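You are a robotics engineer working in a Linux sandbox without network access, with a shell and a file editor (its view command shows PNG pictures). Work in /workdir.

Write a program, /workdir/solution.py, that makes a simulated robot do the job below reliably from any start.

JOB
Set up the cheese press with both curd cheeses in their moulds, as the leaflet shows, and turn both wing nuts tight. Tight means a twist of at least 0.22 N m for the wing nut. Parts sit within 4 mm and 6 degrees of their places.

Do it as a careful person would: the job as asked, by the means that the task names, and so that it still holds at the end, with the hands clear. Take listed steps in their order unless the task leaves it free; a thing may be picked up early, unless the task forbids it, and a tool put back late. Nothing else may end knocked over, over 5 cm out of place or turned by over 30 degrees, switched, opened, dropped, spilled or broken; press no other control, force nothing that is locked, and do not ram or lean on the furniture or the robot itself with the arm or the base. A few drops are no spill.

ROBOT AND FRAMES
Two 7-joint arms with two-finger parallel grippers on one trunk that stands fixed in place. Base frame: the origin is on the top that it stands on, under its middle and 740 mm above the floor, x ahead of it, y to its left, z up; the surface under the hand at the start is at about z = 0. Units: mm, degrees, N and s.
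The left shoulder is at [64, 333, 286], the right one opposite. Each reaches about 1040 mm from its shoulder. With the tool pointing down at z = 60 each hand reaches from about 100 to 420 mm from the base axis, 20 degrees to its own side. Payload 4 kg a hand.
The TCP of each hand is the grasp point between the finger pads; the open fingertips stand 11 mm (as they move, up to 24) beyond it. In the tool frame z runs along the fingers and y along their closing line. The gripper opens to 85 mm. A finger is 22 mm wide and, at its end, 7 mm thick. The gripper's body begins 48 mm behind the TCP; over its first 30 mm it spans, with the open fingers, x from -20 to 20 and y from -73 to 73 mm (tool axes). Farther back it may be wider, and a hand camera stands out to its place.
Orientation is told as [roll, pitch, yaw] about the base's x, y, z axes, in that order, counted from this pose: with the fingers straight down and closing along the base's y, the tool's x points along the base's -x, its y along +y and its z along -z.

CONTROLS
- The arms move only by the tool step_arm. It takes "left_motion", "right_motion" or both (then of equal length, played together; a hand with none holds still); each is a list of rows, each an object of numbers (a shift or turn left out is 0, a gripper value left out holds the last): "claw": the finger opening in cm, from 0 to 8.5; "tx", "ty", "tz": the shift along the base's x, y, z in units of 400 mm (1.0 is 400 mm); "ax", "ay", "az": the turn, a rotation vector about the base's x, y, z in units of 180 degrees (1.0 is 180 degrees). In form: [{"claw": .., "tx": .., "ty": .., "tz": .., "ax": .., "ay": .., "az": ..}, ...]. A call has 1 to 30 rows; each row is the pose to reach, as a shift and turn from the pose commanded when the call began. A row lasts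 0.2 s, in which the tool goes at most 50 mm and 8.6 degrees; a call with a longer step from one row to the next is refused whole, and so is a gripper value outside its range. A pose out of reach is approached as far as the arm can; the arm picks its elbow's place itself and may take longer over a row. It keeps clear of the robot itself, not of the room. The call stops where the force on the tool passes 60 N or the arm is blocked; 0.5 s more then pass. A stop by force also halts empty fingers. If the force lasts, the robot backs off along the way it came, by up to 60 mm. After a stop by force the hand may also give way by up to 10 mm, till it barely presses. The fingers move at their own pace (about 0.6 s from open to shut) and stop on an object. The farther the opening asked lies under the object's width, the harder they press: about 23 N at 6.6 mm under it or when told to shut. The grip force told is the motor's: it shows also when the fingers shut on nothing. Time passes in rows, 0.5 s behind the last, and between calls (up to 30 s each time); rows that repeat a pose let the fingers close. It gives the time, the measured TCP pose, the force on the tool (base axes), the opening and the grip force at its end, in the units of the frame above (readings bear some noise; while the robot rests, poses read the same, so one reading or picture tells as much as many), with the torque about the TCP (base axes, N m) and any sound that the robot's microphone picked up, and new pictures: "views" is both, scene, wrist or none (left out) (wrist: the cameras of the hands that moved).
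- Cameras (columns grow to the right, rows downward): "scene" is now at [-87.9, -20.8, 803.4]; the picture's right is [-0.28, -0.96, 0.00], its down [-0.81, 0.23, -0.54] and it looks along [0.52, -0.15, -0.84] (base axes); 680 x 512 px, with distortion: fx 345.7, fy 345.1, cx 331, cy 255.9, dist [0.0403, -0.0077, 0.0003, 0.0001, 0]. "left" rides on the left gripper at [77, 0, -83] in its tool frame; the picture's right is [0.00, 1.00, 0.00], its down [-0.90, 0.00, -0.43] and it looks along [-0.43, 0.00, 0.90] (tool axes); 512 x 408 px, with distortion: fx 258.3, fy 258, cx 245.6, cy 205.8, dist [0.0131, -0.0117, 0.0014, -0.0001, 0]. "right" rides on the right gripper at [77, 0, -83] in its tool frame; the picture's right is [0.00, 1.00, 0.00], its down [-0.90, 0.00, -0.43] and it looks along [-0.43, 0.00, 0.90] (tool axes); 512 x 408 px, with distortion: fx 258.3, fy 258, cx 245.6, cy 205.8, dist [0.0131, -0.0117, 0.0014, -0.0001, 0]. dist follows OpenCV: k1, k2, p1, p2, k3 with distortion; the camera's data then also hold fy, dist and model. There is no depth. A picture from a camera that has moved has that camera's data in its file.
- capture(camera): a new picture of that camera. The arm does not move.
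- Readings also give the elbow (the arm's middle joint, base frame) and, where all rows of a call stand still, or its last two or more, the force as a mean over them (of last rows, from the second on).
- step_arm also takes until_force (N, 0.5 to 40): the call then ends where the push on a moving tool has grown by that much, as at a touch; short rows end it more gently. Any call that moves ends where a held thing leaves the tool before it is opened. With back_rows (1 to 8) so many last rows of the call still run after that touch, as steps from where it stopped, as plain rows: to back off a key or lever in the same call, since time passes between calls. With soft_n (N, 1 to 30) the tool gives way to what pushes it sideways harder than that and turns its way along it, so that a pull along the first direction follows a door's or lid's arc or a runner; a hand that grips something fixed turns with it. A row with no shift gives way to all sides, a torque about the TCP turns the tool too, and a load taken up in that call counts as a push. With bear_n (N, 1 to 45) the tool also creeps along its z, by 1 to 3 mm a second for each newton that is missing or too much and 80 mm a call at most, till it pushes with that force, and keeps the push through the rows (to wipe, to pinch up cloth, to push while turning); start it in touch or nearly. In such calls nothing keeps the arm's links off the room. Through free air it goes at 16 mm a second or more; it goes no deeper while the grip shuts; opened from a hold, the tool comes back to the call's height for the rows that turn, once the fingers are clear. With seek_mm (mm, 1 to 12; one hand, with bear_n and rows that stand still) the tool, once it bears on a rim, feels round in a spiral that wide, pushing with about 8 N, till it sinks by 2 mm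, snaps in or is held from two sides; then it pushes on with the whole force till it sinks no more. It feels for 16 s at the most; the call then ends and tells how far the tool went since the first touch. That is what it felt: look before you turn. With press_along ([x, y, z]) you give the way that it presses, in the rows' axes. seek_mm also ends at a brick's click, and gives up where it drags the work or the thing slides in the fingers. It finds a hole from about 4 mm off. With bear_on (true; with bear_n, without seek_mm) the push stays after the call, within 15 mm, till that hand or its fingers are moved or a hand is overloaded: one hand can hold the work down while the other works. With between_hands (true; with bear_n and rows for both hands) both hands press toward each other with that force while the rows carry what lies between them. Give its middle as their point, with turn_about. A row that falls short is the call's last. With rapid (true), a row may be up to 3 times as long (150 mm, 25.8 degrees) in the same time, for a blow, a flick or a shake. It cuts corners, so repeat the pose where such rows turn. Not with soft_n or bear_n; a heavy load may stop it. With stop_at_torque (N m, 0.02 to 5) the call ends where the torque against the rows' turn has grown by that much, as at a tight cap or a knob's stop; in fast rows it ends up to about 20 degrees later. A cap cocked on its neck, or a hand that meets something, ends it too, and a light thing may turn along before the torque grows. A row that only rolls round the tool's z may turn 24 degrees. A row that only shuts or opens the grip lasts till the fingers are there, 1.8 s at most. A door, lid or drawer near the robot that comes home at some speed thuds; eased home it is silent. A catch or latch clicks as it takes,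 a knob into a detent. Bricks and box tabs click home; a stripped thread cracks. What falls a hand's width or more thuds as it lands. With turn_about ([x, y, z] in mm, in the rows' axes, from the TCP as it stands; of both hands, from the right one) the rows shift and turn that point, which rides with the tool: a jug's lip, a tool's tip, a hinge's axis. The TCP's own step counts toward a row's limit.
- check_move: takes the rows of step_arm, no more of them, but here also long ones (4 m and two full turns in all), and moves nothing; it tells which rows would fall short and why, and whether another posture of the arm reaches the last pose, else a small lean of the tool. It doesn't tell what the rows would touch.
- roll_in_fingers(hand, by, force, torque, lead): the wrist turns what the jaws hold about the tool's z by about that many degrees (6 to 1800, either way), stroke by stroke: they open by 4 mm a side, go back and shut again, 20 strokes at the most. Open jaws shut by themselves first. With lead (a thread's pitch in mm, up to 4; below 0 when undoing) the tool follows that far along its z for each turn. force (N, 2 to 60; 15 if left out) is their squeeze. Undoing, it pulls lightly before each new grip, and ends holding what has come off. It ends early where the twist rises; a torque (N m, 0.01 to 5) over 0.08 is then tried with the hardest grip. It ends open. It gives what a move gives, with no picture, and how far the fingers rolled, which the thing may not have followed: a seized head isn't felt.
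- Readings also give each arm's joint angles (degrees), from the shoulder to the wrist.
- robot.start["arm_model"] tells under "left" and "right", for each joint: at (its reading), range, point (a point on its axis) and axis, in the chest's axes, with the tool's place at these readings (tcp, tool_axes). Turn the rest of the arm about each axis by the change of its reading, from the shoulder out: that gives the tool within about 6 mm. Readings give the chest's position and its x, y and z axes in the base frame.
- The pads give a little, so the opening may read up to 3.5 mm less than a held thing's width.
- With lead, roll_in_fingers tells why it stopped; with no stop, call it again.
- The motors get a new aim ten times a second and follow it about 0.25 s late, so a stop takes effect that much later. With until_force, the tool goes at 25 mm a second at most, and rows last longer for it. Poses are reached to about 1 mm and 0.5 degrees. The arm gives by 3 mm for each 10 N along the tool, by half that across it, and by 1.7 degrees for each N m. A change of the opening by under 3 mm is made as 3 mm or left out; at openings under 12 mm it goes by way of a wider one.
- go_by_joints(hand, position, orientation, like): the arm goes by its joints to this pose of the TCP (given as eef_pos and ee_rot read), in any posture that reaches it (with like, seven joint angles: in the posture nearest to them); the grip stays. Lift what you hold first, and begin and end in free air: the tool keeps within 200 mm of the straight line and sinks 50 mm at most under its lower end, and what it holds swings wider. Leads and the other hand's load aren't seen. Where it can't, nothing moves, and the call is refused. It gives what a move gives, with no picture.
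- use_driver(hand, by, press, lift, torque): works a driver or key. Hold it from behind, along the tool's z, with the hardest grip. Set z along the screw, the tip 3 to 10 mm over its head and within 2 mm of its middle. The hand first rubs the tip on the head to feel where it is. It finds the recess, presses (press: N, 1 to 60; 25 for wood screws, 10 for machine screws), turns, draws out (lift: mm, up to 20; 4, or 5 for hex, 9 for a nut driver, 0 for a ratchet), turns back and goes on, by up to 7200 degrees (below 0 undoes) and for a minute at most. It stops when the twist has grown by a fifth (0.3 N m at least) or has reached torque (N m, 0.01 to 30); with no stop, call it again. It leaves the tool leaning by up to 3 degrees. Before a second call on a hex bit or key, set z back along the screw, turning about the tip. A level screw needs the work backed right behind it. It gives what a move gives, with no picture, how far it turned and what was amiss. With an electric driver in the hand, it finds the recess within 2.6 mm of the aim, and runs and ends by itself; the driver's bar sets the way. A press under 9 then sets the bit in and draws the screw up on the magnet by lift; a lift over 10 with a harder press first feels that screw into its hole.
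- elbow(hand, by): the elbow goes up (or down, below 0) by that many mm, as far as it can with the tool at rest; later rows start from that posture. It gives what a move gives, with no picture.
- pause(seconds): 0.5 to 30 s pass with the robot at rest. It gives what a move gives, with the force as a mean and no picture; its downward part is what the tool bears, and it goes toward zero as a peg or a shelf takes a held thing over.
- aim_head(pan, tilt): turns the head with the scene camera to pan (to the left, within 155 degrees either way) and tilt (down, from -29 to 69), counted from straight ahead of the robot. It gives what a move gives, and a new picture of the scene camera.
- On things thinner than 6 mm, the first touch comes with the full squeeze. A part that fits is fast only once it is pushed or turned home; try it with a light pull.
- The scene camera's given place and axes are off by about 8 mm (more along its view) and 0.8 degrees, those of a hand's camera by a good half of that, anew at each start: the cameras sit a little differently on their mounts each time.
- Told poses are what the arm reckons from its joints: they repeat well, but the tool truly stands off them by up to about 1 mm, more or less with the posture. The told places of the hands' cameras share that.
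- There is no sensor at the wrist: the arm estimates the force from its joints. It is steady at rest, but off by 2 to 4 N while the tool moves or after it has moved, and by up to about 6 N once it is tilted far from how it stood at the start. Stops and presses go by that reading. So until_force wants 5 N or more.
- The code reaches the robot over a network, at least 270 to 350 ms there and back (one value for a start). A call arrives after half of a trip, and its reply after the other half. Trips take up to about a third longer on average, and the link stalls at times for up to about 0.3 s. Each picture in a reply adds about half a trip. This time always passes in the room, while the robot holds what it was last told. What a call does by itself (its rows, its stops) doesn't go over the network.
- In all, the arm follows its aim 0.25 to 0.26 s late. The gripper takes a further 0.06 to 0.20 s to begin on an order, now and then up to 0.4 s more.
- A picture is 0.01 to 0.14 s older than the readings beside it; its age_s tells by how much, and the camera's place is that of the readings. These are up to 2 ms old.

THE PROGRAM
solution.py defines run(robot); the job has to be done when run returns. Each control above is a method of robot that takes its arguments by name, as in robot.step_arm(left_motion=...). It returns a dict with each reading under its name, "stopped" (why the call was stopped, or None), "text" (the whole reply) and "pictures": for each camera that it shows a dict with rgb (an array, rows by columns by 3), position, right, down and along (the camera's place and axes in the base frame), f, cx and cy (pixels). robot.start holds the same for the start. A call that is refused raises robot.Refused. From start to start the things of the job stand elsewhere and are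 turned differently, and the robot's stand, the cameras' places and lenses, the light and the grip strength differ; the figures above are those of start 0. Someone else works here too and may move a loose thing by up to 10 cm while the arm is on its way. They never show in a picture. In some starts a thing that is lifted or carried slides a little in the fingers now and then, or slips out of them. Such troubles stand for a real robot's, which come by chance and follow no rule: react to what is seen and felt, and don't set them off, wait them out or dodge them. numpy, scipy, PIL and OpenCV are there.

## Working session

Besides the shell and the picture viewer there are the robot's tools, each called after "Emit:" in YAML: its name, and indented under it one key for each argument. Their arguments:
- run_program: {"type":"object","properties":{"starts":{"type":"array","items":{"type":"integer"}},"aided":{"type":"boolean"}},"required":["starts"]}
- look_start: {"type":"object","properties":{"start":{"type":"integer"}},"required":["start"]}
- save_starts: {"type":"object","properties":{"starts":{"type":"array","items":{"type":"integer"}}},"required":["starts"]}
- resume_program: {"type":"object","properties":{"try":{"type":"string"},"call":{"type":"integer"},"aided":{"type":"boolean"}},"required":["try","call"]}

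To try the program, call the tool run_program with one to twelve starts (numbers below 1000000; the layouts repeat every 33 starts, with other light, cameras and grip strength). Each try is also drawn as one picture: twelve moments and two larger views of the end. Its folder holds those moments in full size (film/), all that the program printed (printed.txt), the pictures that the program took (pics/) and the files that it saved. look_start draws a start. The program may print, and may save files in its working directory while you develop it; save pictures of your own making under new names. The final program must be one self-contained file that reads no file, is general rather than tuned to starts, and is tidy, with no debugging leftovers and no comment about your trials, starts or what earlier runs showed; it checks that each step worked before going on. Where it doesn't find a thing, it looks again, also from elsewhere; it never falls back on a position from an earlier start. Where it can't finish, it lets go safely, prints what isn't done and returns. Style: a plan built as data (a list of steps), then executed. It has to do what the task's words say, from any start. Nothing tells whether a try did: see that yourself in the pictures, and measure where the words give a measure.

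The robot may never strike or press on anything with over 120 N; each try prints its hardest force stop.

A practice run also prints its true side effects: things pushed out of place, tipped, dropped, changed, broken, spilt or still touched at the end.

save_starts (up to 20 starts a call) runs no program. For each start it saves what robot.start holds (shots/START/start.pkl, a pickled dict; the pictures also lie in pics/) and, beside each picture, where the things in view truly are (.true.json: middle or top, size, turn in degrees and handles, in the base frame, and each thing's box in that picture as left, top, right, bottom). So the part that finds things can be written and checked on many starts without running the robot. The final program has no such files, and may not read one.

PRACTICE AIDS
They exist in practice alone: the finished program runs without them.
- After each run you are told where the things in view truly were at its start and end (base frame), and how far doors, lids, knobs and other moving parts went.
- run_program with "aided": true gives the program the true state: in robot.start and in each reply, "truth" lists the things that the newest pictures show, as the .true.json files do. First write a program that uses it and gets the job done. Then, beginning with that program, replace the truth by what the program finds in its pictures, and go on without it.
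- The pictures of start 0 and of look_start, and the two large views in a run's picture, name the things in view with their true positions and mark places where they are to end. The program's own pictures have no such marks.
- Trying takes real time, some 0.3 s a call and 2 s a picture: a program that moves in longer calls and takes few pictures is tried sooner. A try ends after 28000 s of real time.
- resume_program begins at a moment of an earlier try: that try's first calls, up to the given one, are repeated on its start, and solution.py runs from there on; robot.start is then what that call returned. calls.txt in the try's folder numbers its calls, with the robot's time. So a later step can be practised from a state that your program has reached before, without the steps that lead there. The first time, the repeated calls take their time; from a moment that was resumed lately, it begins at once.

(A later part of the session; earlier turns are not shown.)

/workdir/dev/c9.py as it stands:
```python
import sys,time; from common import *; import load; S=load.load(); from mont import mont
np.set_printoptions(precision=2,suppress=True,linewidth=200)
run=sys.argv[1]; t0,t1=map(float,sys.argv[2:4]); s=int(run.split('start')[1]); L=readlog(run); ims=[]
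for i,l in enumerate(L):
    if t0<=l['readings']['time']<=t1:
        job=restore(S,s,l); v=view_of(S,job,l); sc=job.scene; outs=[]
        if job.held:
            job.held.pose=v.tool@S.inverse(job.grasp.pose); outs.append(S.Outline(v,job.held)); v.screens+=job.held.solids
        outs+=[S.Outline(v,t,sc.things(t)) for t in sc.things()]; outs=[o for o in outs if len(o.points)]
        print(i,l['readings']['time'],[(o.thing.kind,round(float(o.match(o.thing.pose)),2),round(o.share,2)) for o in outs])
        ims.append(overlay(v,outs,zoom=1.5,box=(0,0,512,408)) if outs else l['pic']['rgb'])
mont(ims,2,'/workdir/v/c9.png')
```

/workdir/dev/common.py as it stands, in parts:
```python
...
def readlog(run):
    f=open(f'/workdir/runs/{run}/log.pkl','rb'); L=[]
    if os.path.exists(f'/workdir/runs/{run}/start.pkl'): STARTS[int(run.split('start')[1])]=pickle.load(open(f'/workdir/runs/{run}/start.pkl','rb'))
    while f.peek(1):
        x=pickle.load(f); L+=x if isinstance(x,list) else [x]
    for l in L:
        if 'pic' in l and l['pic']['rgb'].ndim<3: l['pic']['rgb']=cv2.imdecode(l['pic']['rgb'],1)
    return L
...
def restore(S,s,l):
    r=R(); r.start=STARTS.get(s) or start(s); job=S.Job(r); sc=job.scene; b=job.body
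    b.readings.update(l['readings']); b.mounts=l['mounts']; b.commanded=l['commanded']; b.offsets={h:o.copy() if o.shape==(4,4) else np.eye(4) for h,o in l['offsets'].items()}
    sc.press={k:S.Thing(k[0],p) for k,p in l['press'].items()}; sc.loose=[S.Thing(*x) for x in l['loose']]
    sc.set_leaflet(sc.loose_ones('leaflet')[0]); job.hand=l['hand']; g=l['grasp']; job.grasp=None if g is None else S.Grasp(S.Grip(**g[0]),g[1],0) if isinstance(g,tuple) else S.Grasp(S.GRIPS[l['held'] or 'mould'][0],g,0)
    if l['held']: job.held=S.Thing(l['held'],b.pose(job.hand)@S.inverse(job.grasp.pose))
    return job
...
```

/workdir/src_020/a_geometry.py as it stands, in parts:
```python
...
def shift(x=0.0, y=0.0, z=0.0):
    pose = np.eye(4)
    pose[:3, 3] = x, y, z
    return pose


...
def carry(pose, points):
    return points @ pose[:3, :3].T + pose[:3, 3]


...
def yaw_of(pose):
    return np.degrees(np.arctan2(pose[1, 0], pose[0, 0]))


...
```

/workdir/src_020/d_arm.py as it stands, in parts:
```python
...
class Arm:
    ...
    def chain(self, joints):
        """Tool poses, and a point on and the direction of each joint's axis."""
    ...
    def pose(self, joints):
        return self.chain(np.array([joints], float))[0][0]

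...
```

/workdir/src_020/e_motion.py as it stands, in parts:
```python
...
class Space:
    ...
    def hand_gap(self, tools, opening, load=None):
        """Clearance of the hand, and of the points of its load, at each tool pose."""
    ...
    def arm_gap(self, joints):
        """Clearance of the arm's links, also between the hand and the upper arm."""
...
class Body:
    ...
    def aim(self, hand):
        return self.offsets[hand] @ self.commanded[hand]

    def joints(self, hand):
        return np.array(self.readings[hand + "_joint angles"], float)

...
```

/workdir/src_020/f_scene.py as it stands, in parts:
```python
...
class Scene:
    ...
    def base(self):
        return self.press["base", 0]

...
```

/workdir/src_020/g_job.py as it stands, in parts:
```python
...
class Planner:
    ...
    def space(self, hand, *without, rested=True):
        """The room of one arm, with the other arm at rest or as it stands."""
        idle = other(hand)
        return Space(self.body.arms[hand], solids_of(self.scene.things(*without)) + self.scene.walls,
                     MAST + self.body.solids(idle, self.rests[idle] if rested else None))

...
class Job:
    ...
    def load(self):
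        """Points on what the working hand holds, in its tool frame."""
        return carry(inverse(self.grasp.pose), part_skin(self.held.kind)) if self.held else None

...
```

Emit:
run_program:
  starts: [100,101,102,103,104,105,106,107,108,109]

```text
start 100: the program ran to its end; ended at 1131 s after 384 calls; force stops 0; side effects: none; picture: runs/020_start100/film.png
truly, at the start (base frame, mm): cheese press base middle [497.0, 1.0, 80.0], turned 95.0 degrees; whey tray middle [409.0, 259.0, 9.0], turned -88.0 degrees; wooden press bar middle [234.0, -42.0, 8.0], turned 108.0 degrees; red top bar middle [594.0, -386.0, 6.0], turned 84.0 degrees; cheese mould middle [226.0, 335.0, 24.0], turned 51.0 degrees; curd cheese middle [542.0, -198.0, 17.0], turned -112.0 degrees; wooden follower middle [306.0, 241.0, 14.0], turned 31.0 degrees; press spring middle [459.0, -516.0, 12.0], turned -177.0 degrees; cheese mould middle [566.0, 226.0, 24.0], turned 60.0 degrees; curd cheese middle [400.0, -278.0, 27.0], turned -50.0 degrees; wooden follower middle [352.0, 480.0, 14.0], turned -55.0 degrees; press spring middle [430.0, -420.0, 12.0], turned -14.0 degrees; wing nut middle [549.0, 360.0, 9.0], turned -86.0 degrees; wing nut middle [352.0, 54.0, 9.0], turned 25.0 degrees; curd board middle [425.0, -281.0, 5.0], turned -94.0 degrees; cheese press leaflet middle [737.0, -14.0, 133.0], turned -91.0 degrees
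truly, at the end (base frame, mm): cheese press base middle [498.0, 0.0, 80.0], turned 95.0 degrees; whey tray middle [498.0, 0.0, 33.0], turned -85.0 degrees; wooden press bar middle [498.0, 0.0, 102.0], turned 94.0 degrees; red top bar middle [498.0, 1.0, 139.0], turned 95.0 degrees; cheese mould middle [502.0, -39.0, 52.0], turned 55.0 degrees; wooden follower middle [497.0, 40.0, 80.0], turned 20.0 degrees; press spring middle [489.0, 100.0, 122.0], turned -51.0 degrees; cheese mould middle [497.0, 39.0, 52.0], turned 4.0 degrees; curd cheese middle [501.0, -39.0, 49.0], turned -59.0 degrees; wooden follower middle [503.0, -39.0, 79.0], turned -171.0 degrees; press spring middle [506.0, -99.0, 121.0], turned 50.0 degrees; wing nut middle [506.0, -101.0, 154.0], turned -135.0 degrees; wing nut middle [489.0, 102.0, 155.0], turned 148.0 degrees
The press is set up and both wing nuts are tight.

start 101: the program ran to its end; ended at 1358 s after 461 calls; force stops 0; side effects: none; picture: runs/020_start101/film.png
truly, at the start (base frame, mm): cheese press base middle [313.0, 163.0, 80.0], turned 172.0 degrees; whey tray middle [636.0, 292.0, 9.0], turned -91.0 degrees; wooden press bar middle [200.0, -200.0, 8.0], turned 43.0 degrees; red top bar middle [246.0, -298.0, 6.0], turned 22.0 degrees; cheese mould middle [466.0, 0.0, 24.0], turned -33.0 degrees; curd cheese middle [409.0, -130.0, 17.0], turned 103.0 degrees; wooden follower middle [870.0, 306.0, 14.0], turned -116.0 degrees; press spring middle [4.0, -237.0, 12.0], turned 57.0 degrees; cheese mould middle [475.0, 348.0, 24.0], turned 52.0 degrees; curd cheese middle [176.0, 34.0, 17.0], turned 50.0 degrees; wooden follower middle [832.0, 413.0, 14.0], turned 31.0 degrees; press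 spring middle [-26.0, -141.0, 12.0], turned 7.0 degrees; wing nut middle [756.0, 224.0, 9.0], turned -22.0 degrees; wing nut middle [717.0, 167.0, 9.0], turned 49.0 degrees; cheese press leaflet middle [632.0, -142.0, 133.0], turned -133.0 degrees; curd board middle [202.0, -81.0, 5.0], turned -135.0 degrees
truly, at the end (base frame, mm): cheese press base middle [313.0, 165.0, 80.0], turned 172.0 degrees; whey tray middle [313.0, 165.0, 33.0], turned -8.0 degrees; wooden press bar middle [313.0, 165.0, 102.0], turned -8.0 degrees; red top bar middle [313.0, 165.0, 140.0], turned -8.0 degrees; cheese mould middle [352.0, 159.0, 52.0], turned 19.0 degrees; wooden follower middle [274.0, 170.0, 80.0], turned -34.0 degrees; cheese mould middle [273.0, 170.0, 52.0], turned -1.0 degrees; wooden follower middle [352.0, 158.0, 80.0], turned 22.0 degrees; wing nut middle [414.0, 151.0, 154.0], turned 38.0 degrees; wing nut middle [212.0, 179.0, 155.0], turned -176.0 degrees
set the first follower in its place: the left arm was stopped: stopped (left hand): the held thing left the tool; the commanded pose is now the measured one
set the first spring in its place: the left arm was stopped: stopped in row 7 (left hand): the held thing left the tool; the commanded pose is now the measured one
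The press is set up and both wing nuts are tight.

start 102: the program ran to its end; ended at 1316 s after 443 calls; force stops 0; side effects: none; picture: runs/020_start102/film.png
truly, at the start (base frame, mm): cheese press base middle [336.0, 140.0, 80.0], turned 139.0 degrees; whey tray middle [499.0, 234.0, 9.0], turned 116.0 degrees; wooden press bar middle [205.0, -204.0, 8.0], turned -135.0 degrees; red top bar middle [227.0, -280.0, 6.0], turned -127.0 degrees; cheese mould middle [742.0, 104.0, 24.0], turned 77.0 degrees; curd cheese middle [162.0, -128.0, 27.0], turned 127.0 degrees; wooden follower middle [679.0, 194.0, 14.0], turned -32.0 degrees; press spring middle [277.0, 23.0, 12.0], turned 174.0 degrees; cheese mould middle [377.0, 384.0, 24.0], turned -101.0 degrees; curd cheese middle [365.0, -79.0, 17.0], turned -112.0 degrees; wooden follower middle [553.0, 64.0, 14.0], turned 14.0 degrees; press spring middle [33.0, -210.0, 12.0], turned -95.0 degrees; wing nut middle [644.0, 344.0, 9.0], turned -165.0 degrees; wing nut middle [671.0, 271.0, 9.0], turned -127.0 degrees; cheese press leaflet middle [586.0, -161.0, 133.0], turned -135.0 degrees; curd board middle [206.0, -81.0, 5.0], turned -144.0 degrees
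truly, at the end (base frame, mm): cheese press base middle [337.0, 141.0, 80.0], turned 139.0 degrees; whey tray middle [336.0, 141.0, 33.0], turned 139.0 degrees; wooden press bar middle [338.0, 141.0, 102.0], turned -41.0 degrees; red top bar middle [338.0, 141.0, 140.0], turned 139.0 degrees; cheese mould middle [366.0, 115.0, 52.0], turned 50.0 degrees; wooden follower middle [367.0, 116.0, 79.0], turned -13.0 degrees; press spring middle [261.0, 207.0, 123.0], turned 147.0 degrees; cheese mould middle [306.0, 166.0, 52.0], turned -81.0 degrees; wooden follower middle [307.0, 167.0, 80.0], turned 3.0 degrees; press spring middle [414.0, 73.0, 121.0], turned -96.0 degrees; wing nut middle [414.0, 74.0, 154.0], turned 122.0 degrees; wing nut middle [260.0, 208.0, 156.0], turned -107.0 degrees
set the first wing nut in its place: the wing nut is not in the fingers as it should be
The press is set up and both wing nuts are tight.

start 103: the program ran to its end; ended at 1184 s after 398 calls; force stops 0; side effects: none; picture: runs/020_start103/film.png
truly, at the start (base frame, mm): cheese press base middle [354.0, -74.0, 80.0], turned 173.0 degrees; whey tray middle [248.0, 177.0, 9.0], turned 6.0 degrees; wooden press bar middle [392.0, -389.0, 8.0], turned -88.0 degrees; red top bar middle [447.0, -347.0, 6.0], turned -90.0 degrees; cheese mould middle [457.0, 115.0, 24.0], turned -23.0 degrees; curd cheese middle [574.0, -395.0, 17.0], turned -170.0 degrees; wooden follower middle [374.0, 275.0, 14.0], turned -87.0 degrees; press spring middle [337.0, -590.0, 12.0], turned 36.0 degrees; cheese mould middle [517.0, 263.0, 24.0], turned 51.0 degrees; curd cheese middle [258.0, -305.0, 23.0], turned 65.0 degrees; wooden follower middle [243.0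, 383.0, 14.0], turned 38.0 degrees; wing nut middle [209.0, 282.0, 9.0], turned -115.0 degrees; wing nut middle [481.0, 365.0, 9.0], turned 139.0 degrees; cheese press leaflet middle [632.0, -83.0, 133.0], turned -94.0 degrees; curd board middle [300.0, -386.0, 5.0], turned -100.0 degrees
truly, at the end (base frame, mm): cheese press base middle [354.0, -74.0, 80.0], turned 173.0 degrees; whey tray middle [354.0, -74.0, 33.0], turned -7.0 degrees; wooden press bar middle [354.0, -73.0, 102.0], turned -7.0 degrees; red top bar middle [354.0, -73.0, 140.0], turned -7.0 degrees; cheese mould middle [394.0, -78.0, 52.0], turned 0.0 degrees; wooden follower middle [393.0, -78.0, 80.0], turned -79.0 degrees; press spring middle [254.0, -60.0, 122.0], turned 42.0 degrees; cheese mould middle [315.0, -69.0, 52.0], turned -17.0 degrees; wooden follower middle [317.0, -69.0, 80.0], turned 121.0 degrees; wing nut middle [253.0, -61.0, 155.0], turned 83.0 degrees; wing nut middle [455.0, -87.0, 154.0], turned 146.0 degrees
set the first cheese in its place: the cheese has to be taken another way
The press is set up and both wing nuts are tight.

start 104: the program ran to its end; ended at 1211 s after 416 calls; force stops 0; side effects: none; picture: runs/020_start104/film.png
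truly, at the start (base frame, mm): cheese press base middle [333.0, 143.0, 80.0], turned -143.0 degrees; whey tray middle [491.0, 298.0, 9.0], turned -42.0 degrees; wooden press bar middle [207.0, -201.0, 8.0], turned -136.0 degrees; red top bar middle [412.0, -130.0, 6.0], turned -123.0 degrees; cheese mould middle [651.0, 194.0, 24.0], turned -78.0 degrees; curd cheese middle [276.0, -291.0, 17.0], turned -91.0 degrees; wooden follower middle [709.0, 380.0, 14.0], turned 3.0 degrees; press spring middle [401.0, -9.0, 12.0], turned -139.0 degrees; cheese mould middle [559.0, 108.0, 24.0], turned 108.0 degrees; curd cheese middle [46.0, -119.0, 17.0], turned -167.0 degrees; wooden follower middle [535.0, 438.0, 14.0], turned -107.0 degrees; press spring middle [95.0, 35.0, 12.0], turned -165.0 degrees; wing nut middle [459.0, 89.0, 9.0], turned 94.0 degrees; wing nut middle [830.0, 306.0, 9.0], turned -86.0 degrees; cheese press leaflet middle [614.0, -148.0, 133.0], turned -135.0 degrees; curd board middle [202.0, -81.0, 5.0], turned -135.0 degrees
truly, at the end (base frame, mm): cheese press base middle [333.0, 143.0, 80.0], turned -143.0 degrees; whey tray middle [334.0, 142.0, 33.0], turned -143.0 degrees; wooden press bar middle [334.0, 142.0, 102.0], turned -143.0 degrees; red top bar middle [334.0, 143.0, 140.0], turned -143.0 degrees; cheese mould middle [366.0, 165.0, 52.0], turned -115.0 degrees; wooden follower middle [365.0, 165.0, 80.0], turned 25.0 degrees; cheese mould middle [301.0, 117.0, 52.0], turned 115.0 degrees; wooden follower middle [302.0, 118.0, 80.0], turned -145.0 degrees; wing nut middle [415.0, 204.0, 155.0], turned 128.0 degrees; wing nut middle [252.0, 81.0, 154.0], turned 31.0 degrees
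The press is set up and both wing nuts are tight.

start 105: the program ran to its end; ended at 1249 s after 437 calls; force stops 0; side effects: none; picture: runs/020_start105/film.png
truly, at the start (base frame, mm): cheese press base middle [255.0, -47.0, 80.0], turned 138.0 degrees; whey tray middle [180.0, 193.0, 9.0], turned 174.0 degrees; wooden press bar middle [564.0, -392.0, 8.0], turned -101.0 degrees; red top bar middle [650.0, -409.0, 6.0], turned -89.0 degrees; cheese mould middle [516.0, 36.0, 24.0], turned -146.0 degrees; curd cheese middle [293.0, -498.0, 17.0], turned 115.0 degrees; wooden follower middle [426.0, 324.0, 14.0], turned -84.0 degrees; press spring middle [423.0, -427.0, 12.0], turned 126.0 degrees; cheese mould middle [522.0, 195.0, 24.0], turned -60.0 degrees; curd cheese middle [307.0, -377.0, 27.0], turned 56.0 degrees; wooden follower middle [502.0, 318.0, 14.0], turned 91.0 degrees; press spring middle [206.0, -281.0, 12.0], turned 3.0 degrees; wing nut middle [487.0, -68.0, 9.0], turned -79.0 degrees; wing nut middle [344.0, 289.0, 9.0], turned -54.0 degrees; curd board middle [342.0, -331.0, 5.0], turned -92.0 degrees; cheese press leaflet middle [688.0, 0.0, 133.0], turned -87.0 degrees
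truly, at the end (base frame, mm): cheese press base middle [256.0, -47.0, 80.0], turned 138.0 degrees; whey tray middle [256.0, -46.0, 33.0], turned -42.0 degrees; wooden press bar middle [256.0, -47.0, 102.0], turned -43.0 degrees; red top bar middle [256.0, -46.0, 140.0], turned -43.0 degrees; cheese mould middle [227.0, -19.0, 52.0], turned -114.0 degrees; wooden follower middle [285.0, -72.0, 80.0], turned -142.0 degrees; press spring middle [182.0, 23.0, 122.0], turned 172.0 degrees; cheese mould middle [285.0, -73.0, 52.0], turned -88.0 degrees; wooden follower middle [227.0, -20.0, 80.0], turned 78.0 degrees; press spring middle [331.0, -116.0, 121.0], turned 36.0 degrees; wing nut middle [180.0, 22.0, 155.0], turned -7.0 degrees; wing nut middle [331.0, -115.0, 154.0], turned -68.0 degrees
set the second spring in its place: the spring is not where it was
The press is set up and both wing nuts are tight.

start 106: the program ran to its end; ended at 1273 s after 415 calls; force stops 0; side effects: none; picture: runs/020_start106/film.png
truly, at the start (base frame, mm): cheese press base middle [442.0, 77.0, 80.0], turned -47.0 degrees; whey tray middle [459.0, 358.0, 9.0], turned 119.0 degrees; wooden press bar middle [232.0, -170.0, 8.0], turned -133.0 degrees; red top bar middle [202.0, -336.0, 6.0], turned -146.0 degrees; cheese mould middle [562.0, 167.0, 24.0], turned -146.0 degrees; curd cheese middle [388.0, -148.0, 17.0], turned -36.0 degrees; wooden follower middle [651.0, 210.0, 14.0], turned -51.0 degrees; press spring middle [-9.0, -167.0, 12.0], turned 119.0 degrees; cheese mould middle [845.0, 124.0, 24.0], turned 179.0 degrees; curd cheese middle [206.0, 31.0, 17.0], turned -50.0 degrees; wooden follower middle [611.0, 454.0, 14.0],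 turned 79.0 degrees; press spring middle [99.0, 35.0, 12.0], turned 164.0 degrees; wing nut middle [737.0, 63.0, 9.0], turned -104.0 degrees; wing nut middle [725.0, 334.0, 9.0], turned 17.0 degrees; cheese press leaflet middle [584.0, -177.0, 133.0], turned -134.0 degrees
truly, at the end (base frame, mm): cheese press base middle [441.0, 77.0, 80.0], turned -47.0 degrees; whey tray middle [441.0, 77.0, 33.0], turned 133.0 degrees; wooden press bar middle [442.0, 78.0, 102.0], turned -47.0 degrees; red top bar middle [442.0, 77.0, 140.0], turned 133.0 degrees; cheese mould middle [469.0, 48.0, 52.0], turned 167.0 degrees; wooden follower middle [469.0, 47.0, 79.0], turned -83.0 degrees; press spring middle [373.0, 153.0, 123.0], turned -124.0 degrees; cheese mould middle [414.0, 106.0, 52.0], turned -33.0 degrees; wooden follower middle [415.0, 105.0, 80.0], turned 18.0 degrees; press spring middle [511.0, 2.0, 121.0], turned 57.0 degrees; wing nut middle [511.0, 3.0, 154.0], turned 60.0 degrees; wing nut middle [372.0, 152.0, 156.0], turned -119.0 degrees
set the second spring in its place: the spring is not where it was
set the second spring in its place: the spring is not where it was
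The press is set up and both wing nuts are tight.

start 107: the program ran to its end; ended at 1536 s after 496 calls; force stops 0; side effects: none; picture: runs/020_start107/film.png
truly, at the start (base frame, mm): cheese press base middle [365.0, -139.0, 80.0], turned -125.0 degrees; whey tray middle [305.0, 187.0, 9.0], turned 49.0 degrees; wooden press bar middle [483.0, -439.0, 8.0], turned -93.0 degrees; red top bar middle [640.0, -565.0, 6.0], turned -111.0 degrees; cheese mould middle [557.0, -238.0, 24.0], turned -87.0 degrees; curd cheese middle [586.0, -392.0, 17.0], turned 136.0 degrees; wooden follower middle [594.0, 295.0, 14.0], turned -40.0 degrees; press spring middle [315.0, -563.0, 12.0], turned 62.0 degrees; cheese mould middle [672.0, 130.0, 24.0], turned 35.0 degrees; curd cheese middle [359.0, -658.0, 17.0], turned 76.0 degrees; wooden follower middle [534.0, 193.0, 14.0], turned -37.0 degrees; press spring middle [211.0, -370.0, 12.0], turned 9.0 degrees; wing nut middle [584.0, -127.0, 9.0], turned -33.0 degrees; wing nut middle [508.0, 103.0, 9.0], turned 99.0 degrees; curd board middle [400.0, -465.0, 5.0], turned -90.0 degrees; cheese press leaflet middle [740.0, -201.0, 133.0], turned -89.0 degrees
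truly, at the end (base frame, mm): cheese press base middle [367.0, -140.0, 80.0], turned -125.0 degrees; whey tray middle [368.0, -140.0, 33.0], turned 55.0 degrees; wooden press bar middle [367.0, -139.0, 102.0], turned -125.0 degrees; red top bar middle [367.0, -140.0, 140.0], turned 55.0 degrees; cheese mould middle [391.0, -107.0, 52.0], turned -108.0 degrees; wooden follower middle [392.0, -107.0, 80.0], turned -121.0 degrees; cheese mould middle [345.0, -172.0, 52.0], turned -31.0 degrees; wooden follower middle [347.0, -172.0, 80.0], turned -88.0 degrees; press spring middle [310.0, -222.0, 121.0], turned 12.0 degrees; wing nut middle [425.0, -56.0, 156.0], turned 156.0 degrees; wing nut middle [308.0, -223.0, 154.0], turned -123.0 degrees
set the first wing nut in its place: the right arm was stopped: stopped in row 7 (right hand): the held thing left the tool; the commanded pose is now the measured one
set the second wing nut in its place: the left arm was stopped: stopped in row 5 (left hand): the held thing left the tool; the commanded pose is now the measured one
The press is set up and both wing nuts are tight.

start 108: the program ran to its end; ended at 933 s after 288 calls; force stops 0; side effects: gal press is still touched; gal follower1 is still touched; picture: runs/020_start108/film.png
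truly, at the start (base frame, mm): cheese press base middle [234.0, -110.0, 80.0], turned -42.0 degrees; whey tray middle [257.0, 97.0, 9.0], turned 177.0 degrees; wooden press bar middle [379.0, -451.0, 8.0], turned -91.0 degrees; red top bar middle [600.0, -426.0, 6.0], turned -112.0 degrees; cheese mould middle [467.0, 38.0, 24.0], turned 65.0 degrees; wooden follower middle [174.0, 380.0, 14.0], turned 8.0 degrees; press spring middle [148.0, -309.0, 12.0], turned 132.0 degrees; cheese mould middle [479.0, 240.0, 24.0], turned -112.0 degrees; curd cheese middle [474.0, -302.0, 17.0], turned 61.0 degrees; wooden follower middle [261.0, 254.0, 14.0], turned 48.0 degrees; press spring middle [164.0, -375.0, 12.0], turned -158.0 degrees; wing nut middle [529.0, 319.0, 9.0], turned -73.0 degrees; wing nut middle [486.0, -66.0, 9.0], turned -158.0 degrees; curd board middle [300.0, -365.0, 5.0], turned -90.0 degrees; cheese press leaflet middle [638.0, -69.0, 133.0], turned -91.0 degrees
truly, at the end (base frame, mm): cheese press base middle [167.0, -104.0, 102.0], turned -25.0 degrees; whey tray middle [96.0, -174.0, 39.0], turned 163.0 degrees; wooden press bar middle [159.0, -100.0, 55.0], turned -25.0 degrees; red top bar middle [600.0, -426.0, 6.0], turned -112.0 degrees; cheese mould middle [-8.0, -209.0, 29.0], turned -119.0 degrees; curd cheese middle [-11.0, -208.0, 27.0], turned 61.0 degrees; wooden follower middle [27.0, -232.0, 19.0], turned -133.0 degrees; press spring middle [146.0, -309.0, 12.0], turned 132.0 degrees; cheese mould middle [77.0, -231.0, 30.0], turned -16.0 degrees; wooden follower middle [69.0, -267.0, 25.0], turned -59.0 degrees; press spring middle [125.0, -245.0, 10.0], turned 154.0 degrees; wing nut middle [529.0, 319.0, 9.0], turned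 -73.0 degrees; wing nut middle [486.0, -66.0, 9.0], turned -158.0 degrees
set the wooden bar in its place: the right arm was stopped: stopped in row 7 (right hand): the held thing left the tool; the commanded pose is now the measured one
set the wooden bar in its place: the right arm was stopped: stopped in row 1 (right hand): the held thing left the tool; the commanded pose is now the measured one
set the first spring in its place: the fingers missed the spring
set the first spring in its place: the press is not where it was
set the first spring in its place: the press is not where it was
set the first spring in its place: the press is not where it was
set the first spring in its place: the press is not where it was
Not done: set the first spring in its place; set the second spring in its place; set the red bar in its place; set the first wing nut in its place; set the second wing nut in its place; turn the first wing nut down to the bar; turn the second wing nut tight; turn the first wing nut tight; try the second wing nut again

start 109: the program ran to its end; ended at 1337 s after 456 calls; force stops 0; side effects: none; picture: runs/020_start109/film.png
truly, at the start (base frame, mm): cheese press base middle [293.0, -167.0, 80.0], turned -86.0 degrees; whey tray middle [255.0, 110.0, 9.0], turned -90.0 degrees; wooden press bar middle [332.0, -446.0, 8.0], turned -92.0 degrees; red top bar middle [407.0, -301.0, 6.0], turned 91.0 degrees; cheese mould middle [441.0, -105.0, 24.0], turned -69.0 degrees; curd cheese middle [148.0, -171.0, 17.0], turned -22.0 degrees; wooden follower middle [471.0, 332.0, 14.0], turned -74.0 degrees; cheese mould middle [432.0, 180.0, 24.0], turned -4.0 degrees; curd cheese middle [423.0, -671.0, 17.0], turned -129.0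 degrees; wooden follower middle [144.0, 241.0, 14.0], turned 152.0 degrees; press spring middle [413.0, -475.0, 12.0], turned -57.0 degrees; wing nut middle [412.0, 41.0, 9.0], turned 6.0 degrees; wing nut middle [125.0, 77.0, 9.0], turned 137.0 degrees; curd board middle [250.0, -415.0, 5.0], turned -90.0 degrees; cheese press leaflet middle [595.0, -125.0, 133.0], turned -89.0 degrees
truly, at the end (base frame, mm): cheese press base middle [294.0, -166.0, 80.0], turned -86.0 degrees; whey tray middle [294.0, -166.0, 33.0], turned 93.0 degrees; wooden press bar middle [294.0, -166.0, 102.0], turned -86.0 degrees; red top bar middle [295.0, -166.0, 140.0], turned 94.0 degrees; cheese mould middle [296.0, -205.0, 52.0], turned -66.0 degrees; wooden follower middle [297.0, -205.0, 79.0], turned -146.0 degrees; press spring middle [300.0, -266.0, 121.0], turned 85.0 degrees; cheese mould middle [293.0, -126.0, 52.0], turned -19.0 degrees; wooden follower middle [292.0, -128.0, 80.0], turned 156.0 degrees; press spring middle [287.0, -66.0, 123.0], turned 41.0 degrees; wing nut middle [287.0, -64.0, 156.0], turned 158.0 degrees; wing nut middle [301.0, -268.0, 154.0], turned -71.0 degrees; curd board middle [250.0, -415.0, 5.0], turned -90.0 degrees
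set the second mould in its place: the mould is not where it was
set the second cheese in its place: the right arm was stopped: stopped (right hand): the held thing left the tool; the commanded pose is now the measured one
The press is set up and both wing nuts are tight.
```

```bash
cd /workdir/runs/020_start108; grep -v 'candidate\|  sight\|look at' trace.txt | sed -n '/STEP set the wooden bar/,$p' | cut -c1-220 | head -90
```

```text
540 STEP set the wooden bar in its place call 184
540 FETCH wooden bar 0 right 5.64 [ 379.43 -450.22   -0.1 ] 0.00 (-15, 0, 0) False
554 picture 66 call 187
558 picture 67 call 189
561   lower None -0.17 [1.2 1.1 2.6]
563   closed 33.90 20.90
566 TROUBLE set the wooden bar in its place the right arm was stopped: stopped in row 7 (right hand): the held thing left the tool; the commanded pose is now the measured one
567 TROUBLE set the wooden bar in its place the right arm was stopped: stopped in row 1 (right hand): the held thing left the tool; the commanded pose is now the measured one
576 picture 68 call 198
576   guesses [[   1.1   376.32 -450.69    8.      0.  ]
 [   1.09  376.17 -450.63    8.      0.  ]
 [   1.09  376.15 -450.62    8.      0.  ]
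 [   1.09  376.18 -450.62    8.      0.  ]]
609 picture 69 call 200
618 picture 70 call 202
618   stray wooden bar 1.05 [ 376.37 -450.89    8.  ] 0.00
618 FETCH wooden bar 0 right 3.69 [ 376.37 -450.89    0.  ] 0.00 (-15, 0, 0) False
641 picture 71 call 204
645 picture 72 call 206
648   lower None -0.50 [0.8 2.3 3.1]
650   closed 33.90 20.60
652 picture 73 call 210
652   held wooden bar [0.81 0.74] 0.00 [-0.16  0.43  0.51 -0.04 -0.07 -0.  ]
659 picture 74 call 213
659   held wooden bar [0.74 0.67] 0.00 [ 0.76  0.45  2.84 -0.15  1.73  0.04]
659   press 0.88 0.47 [-0.37 -0.47 -0.12  0.   -0.   -0.05]
661 picture 75 call 215
661   held wooden bar [0.83 0.76] 0.00 [ 0.77  0.49  2.61 -0.09  1.62 -0.03]
661   press 0.89 0.30 [-0.12  0.2  -0.1   0.   -0.    0.03]
667   lower stopped in row 19 (right hand): the force on the tool change 33.11 [1.9 1.6 2.8]
668   lower stopped in row 2 (right hand): the force on the tool changed 32.81 [0.8 1.4 1.4]
682   felt -1.29 [-1.04  0.11 -1.29 -3.69 -3.96 -0.92] time: 682.0
left_eef_pos: [84.8, 605.3, 367.7]
left_ee_rot: [0.0, 0.1, 149.6]
left_ft_force: [0.7, 0.1, 1.4]
left_mean force: [0.72, 0.11, 1.29]
left_moment: [0.05, 0.19, -0.35]
left_width: 85.3
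left_grasp_force: 0.1
left_joint angles: [-76.7, -5.2, 7.6, 100.2, 0.6, 85.0, 114.6]
left_elbow: [46.0, 295.0, 704.9]
right_eef_pos: [243.9, -119.6, 120.8]
right_ee_rot: [-0.1, 3.8, 136.5]
right_ft_force: 
689 picture 76 call 222
689   seated wooden bar 0.80 0.91 [-0.01 -0.57  0.19  0.05 -0.03 -0.51] 0.15
690 STEP set the first spring in its place call 223
690 FETCH spring -1 left 6.26 [ 164.57 -375.47    0.02] 30.00 (0, 0, 0) False
714 picture 77 call 226
717 picture 78 call 228
719   lower stopped in row 4 (left hand): the force on the tool changed  21.83 [ 1.4 -3.1  2.2]
721   lower stopped in row 5 (left hand): the force on the tool changed  20.33 [ 1.3 -4.   2.9]
723   lower stopped in row 5 (left hand): the force on the tool changed  20.53 [ 0.7 -4.5  4.6]
724 TROUBLE set the first spring in its place the fingers missed the spring
733 picture 79 call 237
745 picture 80 call 239
745   stray spring 0.60 [ 163.72 -374.36   12.  ] 0.00
745 FETCH spring -1 left 5.76 [ 163.72 -374.36    0.  ] 30.00 (0, 0, 0) False
767 picture 81 call 241
770 picture 82 call 243
773   lower None 0.83 [-1.5  0.8  3.7]
776   closed 20.00 21.00
778 picture 83 call 247
778   held spring [0.75 0.66] 0.00 [ 0.44  0.52  0.3  -0.03  0.01 -0.  ]
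784 picture 84 call 249
784   held spring [0.75 0.67] 0.00 [ 0.16  0.4  -0.03 -0.02 -0.   -0.  ]
784   press -0.00 0.36 [-0.31 -0.59  0.    0.   -0.    0.31]
787 picture 85 call 251
787   held spring [0.76 0.67] 0.00 [ 0.2   0.36  0.07 -0.   -0.01 -0.  ]
787   seek press 0.15 [-126.83   18.19    0.     -0.      0.      2.93]
787 TROUBLE set the first spring in its place the press is not where it was
806 picture 86 call 254
806   held spring [0.74 0.67] 0.00 [ 0.15  0.43 -0.18 -0.03  0.02 -0.  ]
806   press -0.01 0.36 [-0.06  0.1   0.01 -0.    0.   -0.12]
810 picture 87 call 256
810   held spring [0.74 0.64] 0.00 [ 0.19  0.34  0.06 -0.   -0.01 -0.  ]
810   seek press 0.15 [-126.5    18.07    0.     -0.     -0.      2.88]
810 TROUBLE set the first spring in its place the press is not where it was
828 picture 88 call 259
828   held spring [0.7  0.62] 0.00 [ 0.25  0.38  0.09 -0.03  0.02 -0.  ]
833   lower None -2.01 [-2.9  1.2  3.2]
837 FETCH spring -1 left 2.90 [288.82  38.66  -0.  ] 0.00 (0, 0, 0) False
846 picture 89 call 265
849 picture 90 call 267
852   lower None -0.03 [-0.6  0.   1.6]
854   closed 20.30 20.50
856 picture 91 call 271
856   held spring [0.52 0.45] 0.00 [ 0.39  0.42  0.15  0.01 -0.02 -0.  ]
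860 picture 92 call 273
860   held spring [0.49 0.42] 0.00 [ 0.25  0.44  0.23 -0.01 -0.01 -0.  ]
```

View /workdir/runs/020_start108/film.png

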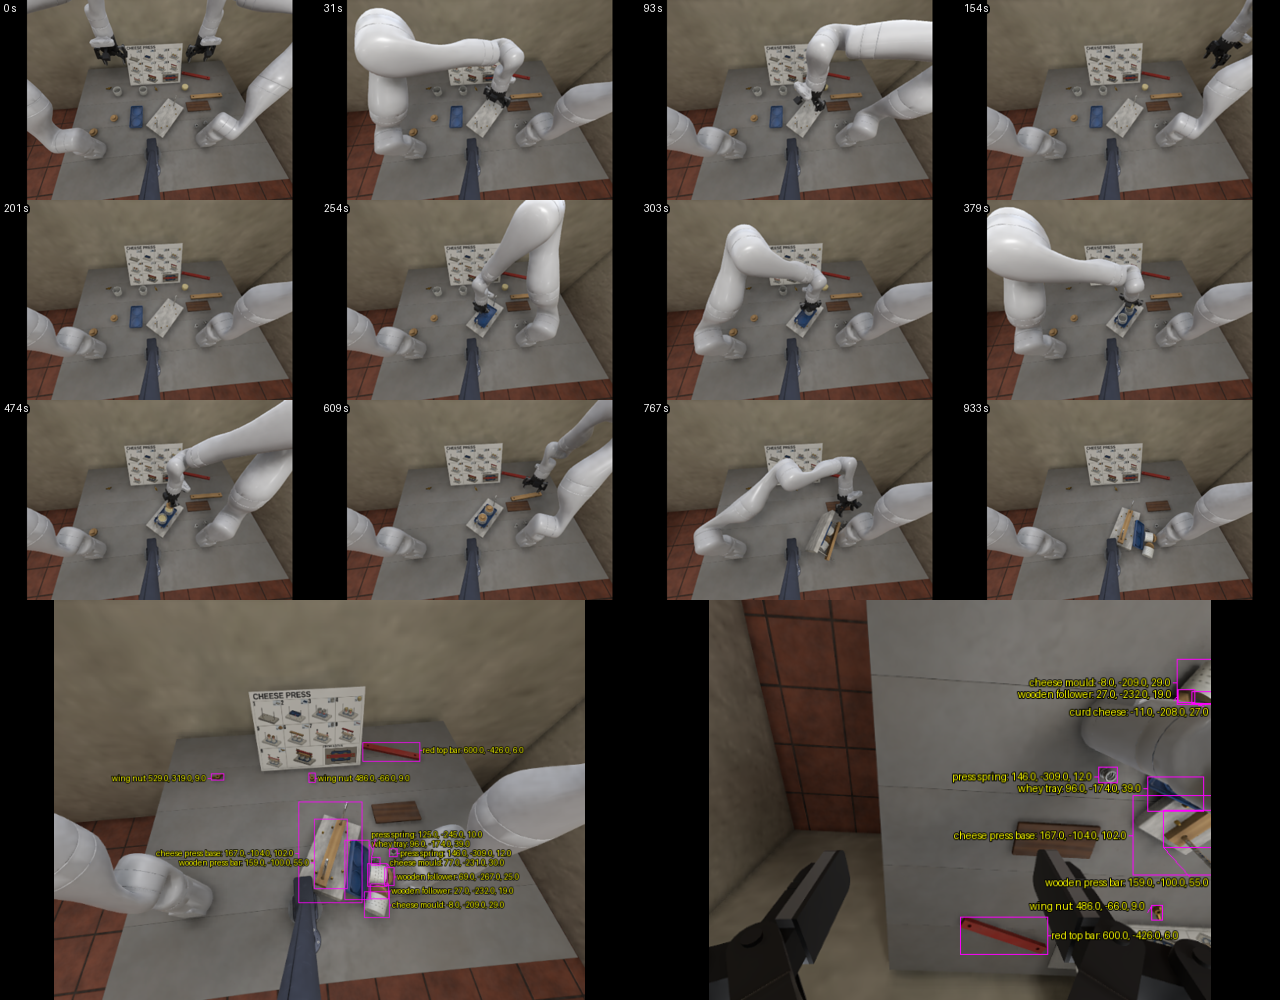

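```bash
cd /workdir/runs/020_start108; sed -n '214,242p' calls.txt | cut -c1-330; ls pics | sed -n '75,84p'; ls film; cd /workdir/dev; python3 c9.py 020_start108 680 746
```

```text
214 661.4 s step_arm
215 661.8 s capture
216 666.9 s step_arm
217 668.3 s step_arm
218 682.0 s step_arm
219 683.6 s step_arm
220 686.7 s step_arm
221 688.6 s step_arm
222 688.9 s capture
223 690.3 s step_arm
224 705.9 s go_by_joints
225 713.8 s go_by_joints
226 714.2 s capture
227 716.6 s step_arm
228 717.1 s capture
229 719.1 s step_arm
230 721.0 s step_arm
231 722.9 s step_arm
232 724.5 s step_arm
233 726.1 s step_arm
234 728.0 s step_arm
235 730.9 s step_arm
236 733.3 s go_by_joints
237 733.7 s capture
238 744.7 s go_by_joints
239 745.1 s capture
240 767.2 s go_by_joints
241 767.6 s capture
242 770.0 s step_arm
112_left.json
112_left.png
114_left.json
114_left.png
116_left.json
116_left.png
119_left.json
119_left.png
124_left.json
124_left.png
00_0s.png
01_31s.png
02_93s.png
03_154s.png
04_201s.png
05_254s.png
06_303s.png
07_379s.png
08_474s.png
09_609s.png
10_767s.png
11_933s.png
76 688.6 [('base', 0.81, np.float64(0.63)), ('tray', 0.68, np.float64(0.5)), ('mould', 0.75, np.float64(0.4)), ('mould', 0.7, np.float64(0.39)), ('cheese', 0.68, np.float64(0.12)), ('cheese', 0.38, np.float64(0.03)), ('follower', 0.76, np.float64(0.3)), ('follower', 0.68, np.float64(0.23)), ('wooden bar', 0.68, np.float64(0.95)), ('wing nut', 0.48, np.float64(0.29)), ('spring', 0.43, np.float64(0.48)), ('board', 0.53, np.float64(0.1))]
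77 713.8 [('spring', 0.59, np.float64(1.0)), ('board', 0.64, np.float64(0.37)), ('spring', 0.73, np.float64(1.0))]
78 716.6 [('spring', 0.37, np.float64(0.63)), ('spring', 0.44, np.float64(1.0))]
79 733.3 [('base', -0.22, np.float64(0.01)), ('spring', 0.13, np.float64(1.0)), ('board', 0.58, np.float64(0.53))]
80 744.7 [('spring', 0.16, np.float64(1.0)), ('board', 0.4, np.float64(0.57))]
```

View /workdir/v/c9.png

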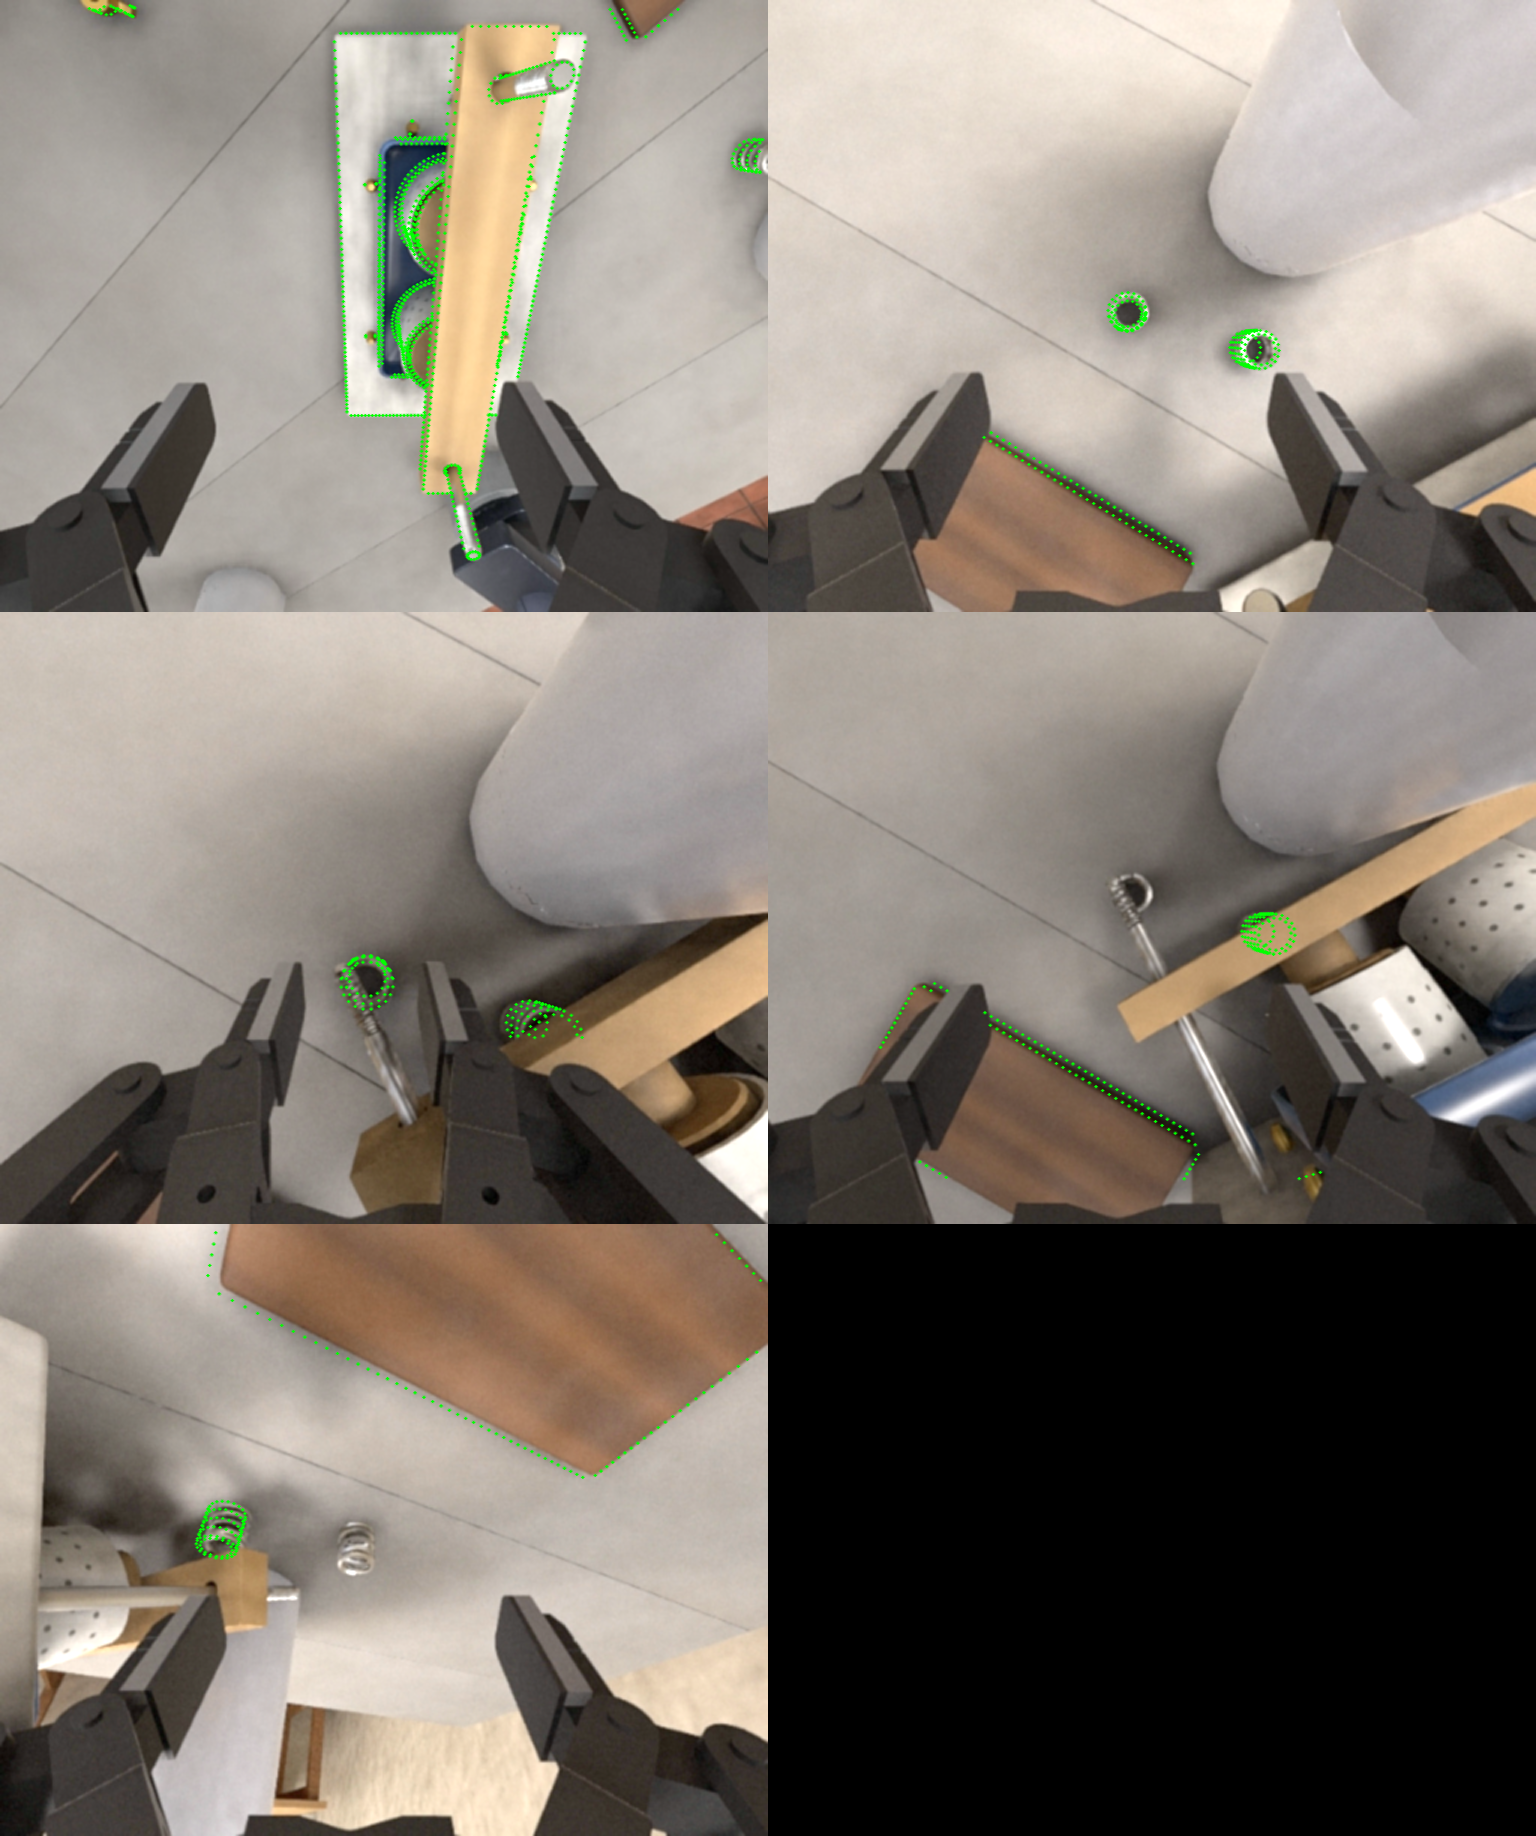

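```bash
cd /workdir/dev; cat > c45.py <<'E'
from common import *; import load,time; S=load.load()
np.set_printoptions(precision=1,suppress=True,linewidth=200)
L=readlog('020_start108'); a,b=L[76],L[77]
job=restore(S,108,a); body=job.body
for l in (L[75],a,b): print(l['readings']['time'],[(l['readings'][h+'_joint angles'],l['readings'][h+'_eef_pos'],l['readings'][h+'_elbow']) for h in S.HANDS])
print(job.scene.base.pose[:3,3],S.yaw_of(job.scene.base.pose), [S.carry(job.scene.base.pose,np.array([s*102,0,161.])) for s in (-1,1)])
arm=body.arms['right']; j0=body.joints('right'); top=S.shift(z=0)@body.aim('right'); 
j1=np.array(b['readings']['right_joint angles'])
sp=job.planner.space('right',rested=False)
J=np.linspace(j0,j1,25); T=arm.chain(J)[0]
for j,t,hg,ag in zip(J,T,sp.hand_gap(T,85),sp.arm_gap(J)): print(t[:3,3],round(hg),round(ag))
job2=restore(S,108,b); body.readings['right_joint angles']=j1
arm=body.arms['left']; sp=job.planner.space('left',rested=False); J=np.linspace(body.joints('left'),b['readings']['left_joint angles'],30); T=arm.chain(J)[0]
print('left')
for j,t,hg,ag in zip(J,T,sp.hand_gap(T,85),sp.arm_gap(J)): print(t[:3,3],round(hg),round(ag))
E
python3 c45.py
```

```text
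661.4 [([-76.7, -5.2, 7.6, 100.2, 0.6, 85.0, 114.6], [84.8, 605.3, 367.6], [46.0, 295.0, 704.9]), ([45.1, 4.9, -1.6, 124.1, -2.0, 50.9, -87.8], [245.5, -119.3, 198.0], [88.9, -309.1, 705.2])]
688.6 [([-76.7, -5.2, 7.6, 100.2, 0.6, 85.0, 114.6], [84.8, 605.2, 367.7], [46.0, 295.0, 704.9]), ([47.2, 11.6, -1.3, 115.3, 0.3, 53.1, -91.2], [282.2, -78.7, 199.4], [122.0, -270.9, 698.0])]
713.8 [([65.5, 61.7, -1.4, 48.4, -30.6, 69.5, 94.7], [195.1, -355.7, 109.8], [218.0, -5.0, 485.1]), ([-80.7, -5.1, 3.6, 100.1, 0.4, 85.0, -92.0], [86.2, -605.0, 368.1], [48.9, -294.1, 704.8])]
[ 234.  -109.1    0.1] -42.54749560423621 [array([158.8, -40.2, 161.1]), array([ 309.1, -178.1,  161.1])]
[282.3 -78.1 200. ] 40 40
[ 305.1 -101.2  206.8] 40 40
[ 325.4 -126.5  213.7] 40 40
[ 343.  -153.6  220.7] 40 40
[ 357.8 -182.3  227.6] 40 40
[ 369.5 -212.2  234.6] 40 40
[ 378.  -243.   241.7] 40 40
[ 383.4 -274.3  248.7] 40 40
[ 385.5 -305.9  255.8] 40 40
[ 384.4 -337.4  262.8] 40 40
[ 380.1 -368.4  269.9] 40 40
[ 372.8 -398.7  277. ] 40 40
[ 362.4 -427.8  284.1] 40 40
[ 349.2 -455.5  291.2] 40 40
[ 333.4 -481.5  298.3] 40 40
[ 315.2 -505.6  305.4] 40 40
[ 294.7 -527.4  312.5] 40 40
[ 272.3 -546.9  319.6] 40 40
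[ 248.2 -563.8  326.6] 40 40
[ 222.8 -577.9  333.6] 40 40
[ 196.4 -589.2  340.6] 40 40
[ 169.2 -597.6  347.5] 40 40
[ 141.7 -603.1  354.5] 40 40
[ 114.  -605.6  361.3] 40 40
[  86.6 -605.3  368.2] 40 40
left
[ 84.6 605.6 367.9] 40 40
[118.7 617.4 366.4] 40 40
[155.1 625.1 364.2] 40 40
[193.3 628.5 361.3] 40 40
[232.7 627.3 357.9] 40 40
[272.9 621.2 353.8] 40 40
[313.2 610.2 349.2] 40 40
[353.1 594.1 343.9] 40 40
[391.8 573.  338.1] 40 40
[428.9 546.9 331.7] 40 40
[463.6 516.  324.7] 40 40
[495.4 480.5 317.2] 40 40
[523.7 440.8 309.1] 40 40
[548.  397.2 300.6] 40 40
[567.9 350.1 291.6] 40 40
[582.7 300.1 282. ] 40 40
[592.3 247.7 272.1] 40 40
[596.2 193.5 261.6] 40 40
[594.3 138.2 250.8] 25 40
[586.3  82.4 239.6] 25 40
[572.2  26.7 228. ] 31 40
[552. -28. 216.] 40 40
[525.8 -81.2 203.7] 40 40
[ 493.7 -132.1  191. ] 40 40
[ 455.9 -180.1  178.1] 40 40
[ 412.9 -224.4  164.9] 40 40
[ 364.8 -264.7  151.4] 24 40
[ 312.3 -300.2  137.7] 37 40
[ 255.9 -330.5  123.7] 40 40
[ 196.  -355.2  109.5] 30 40
```

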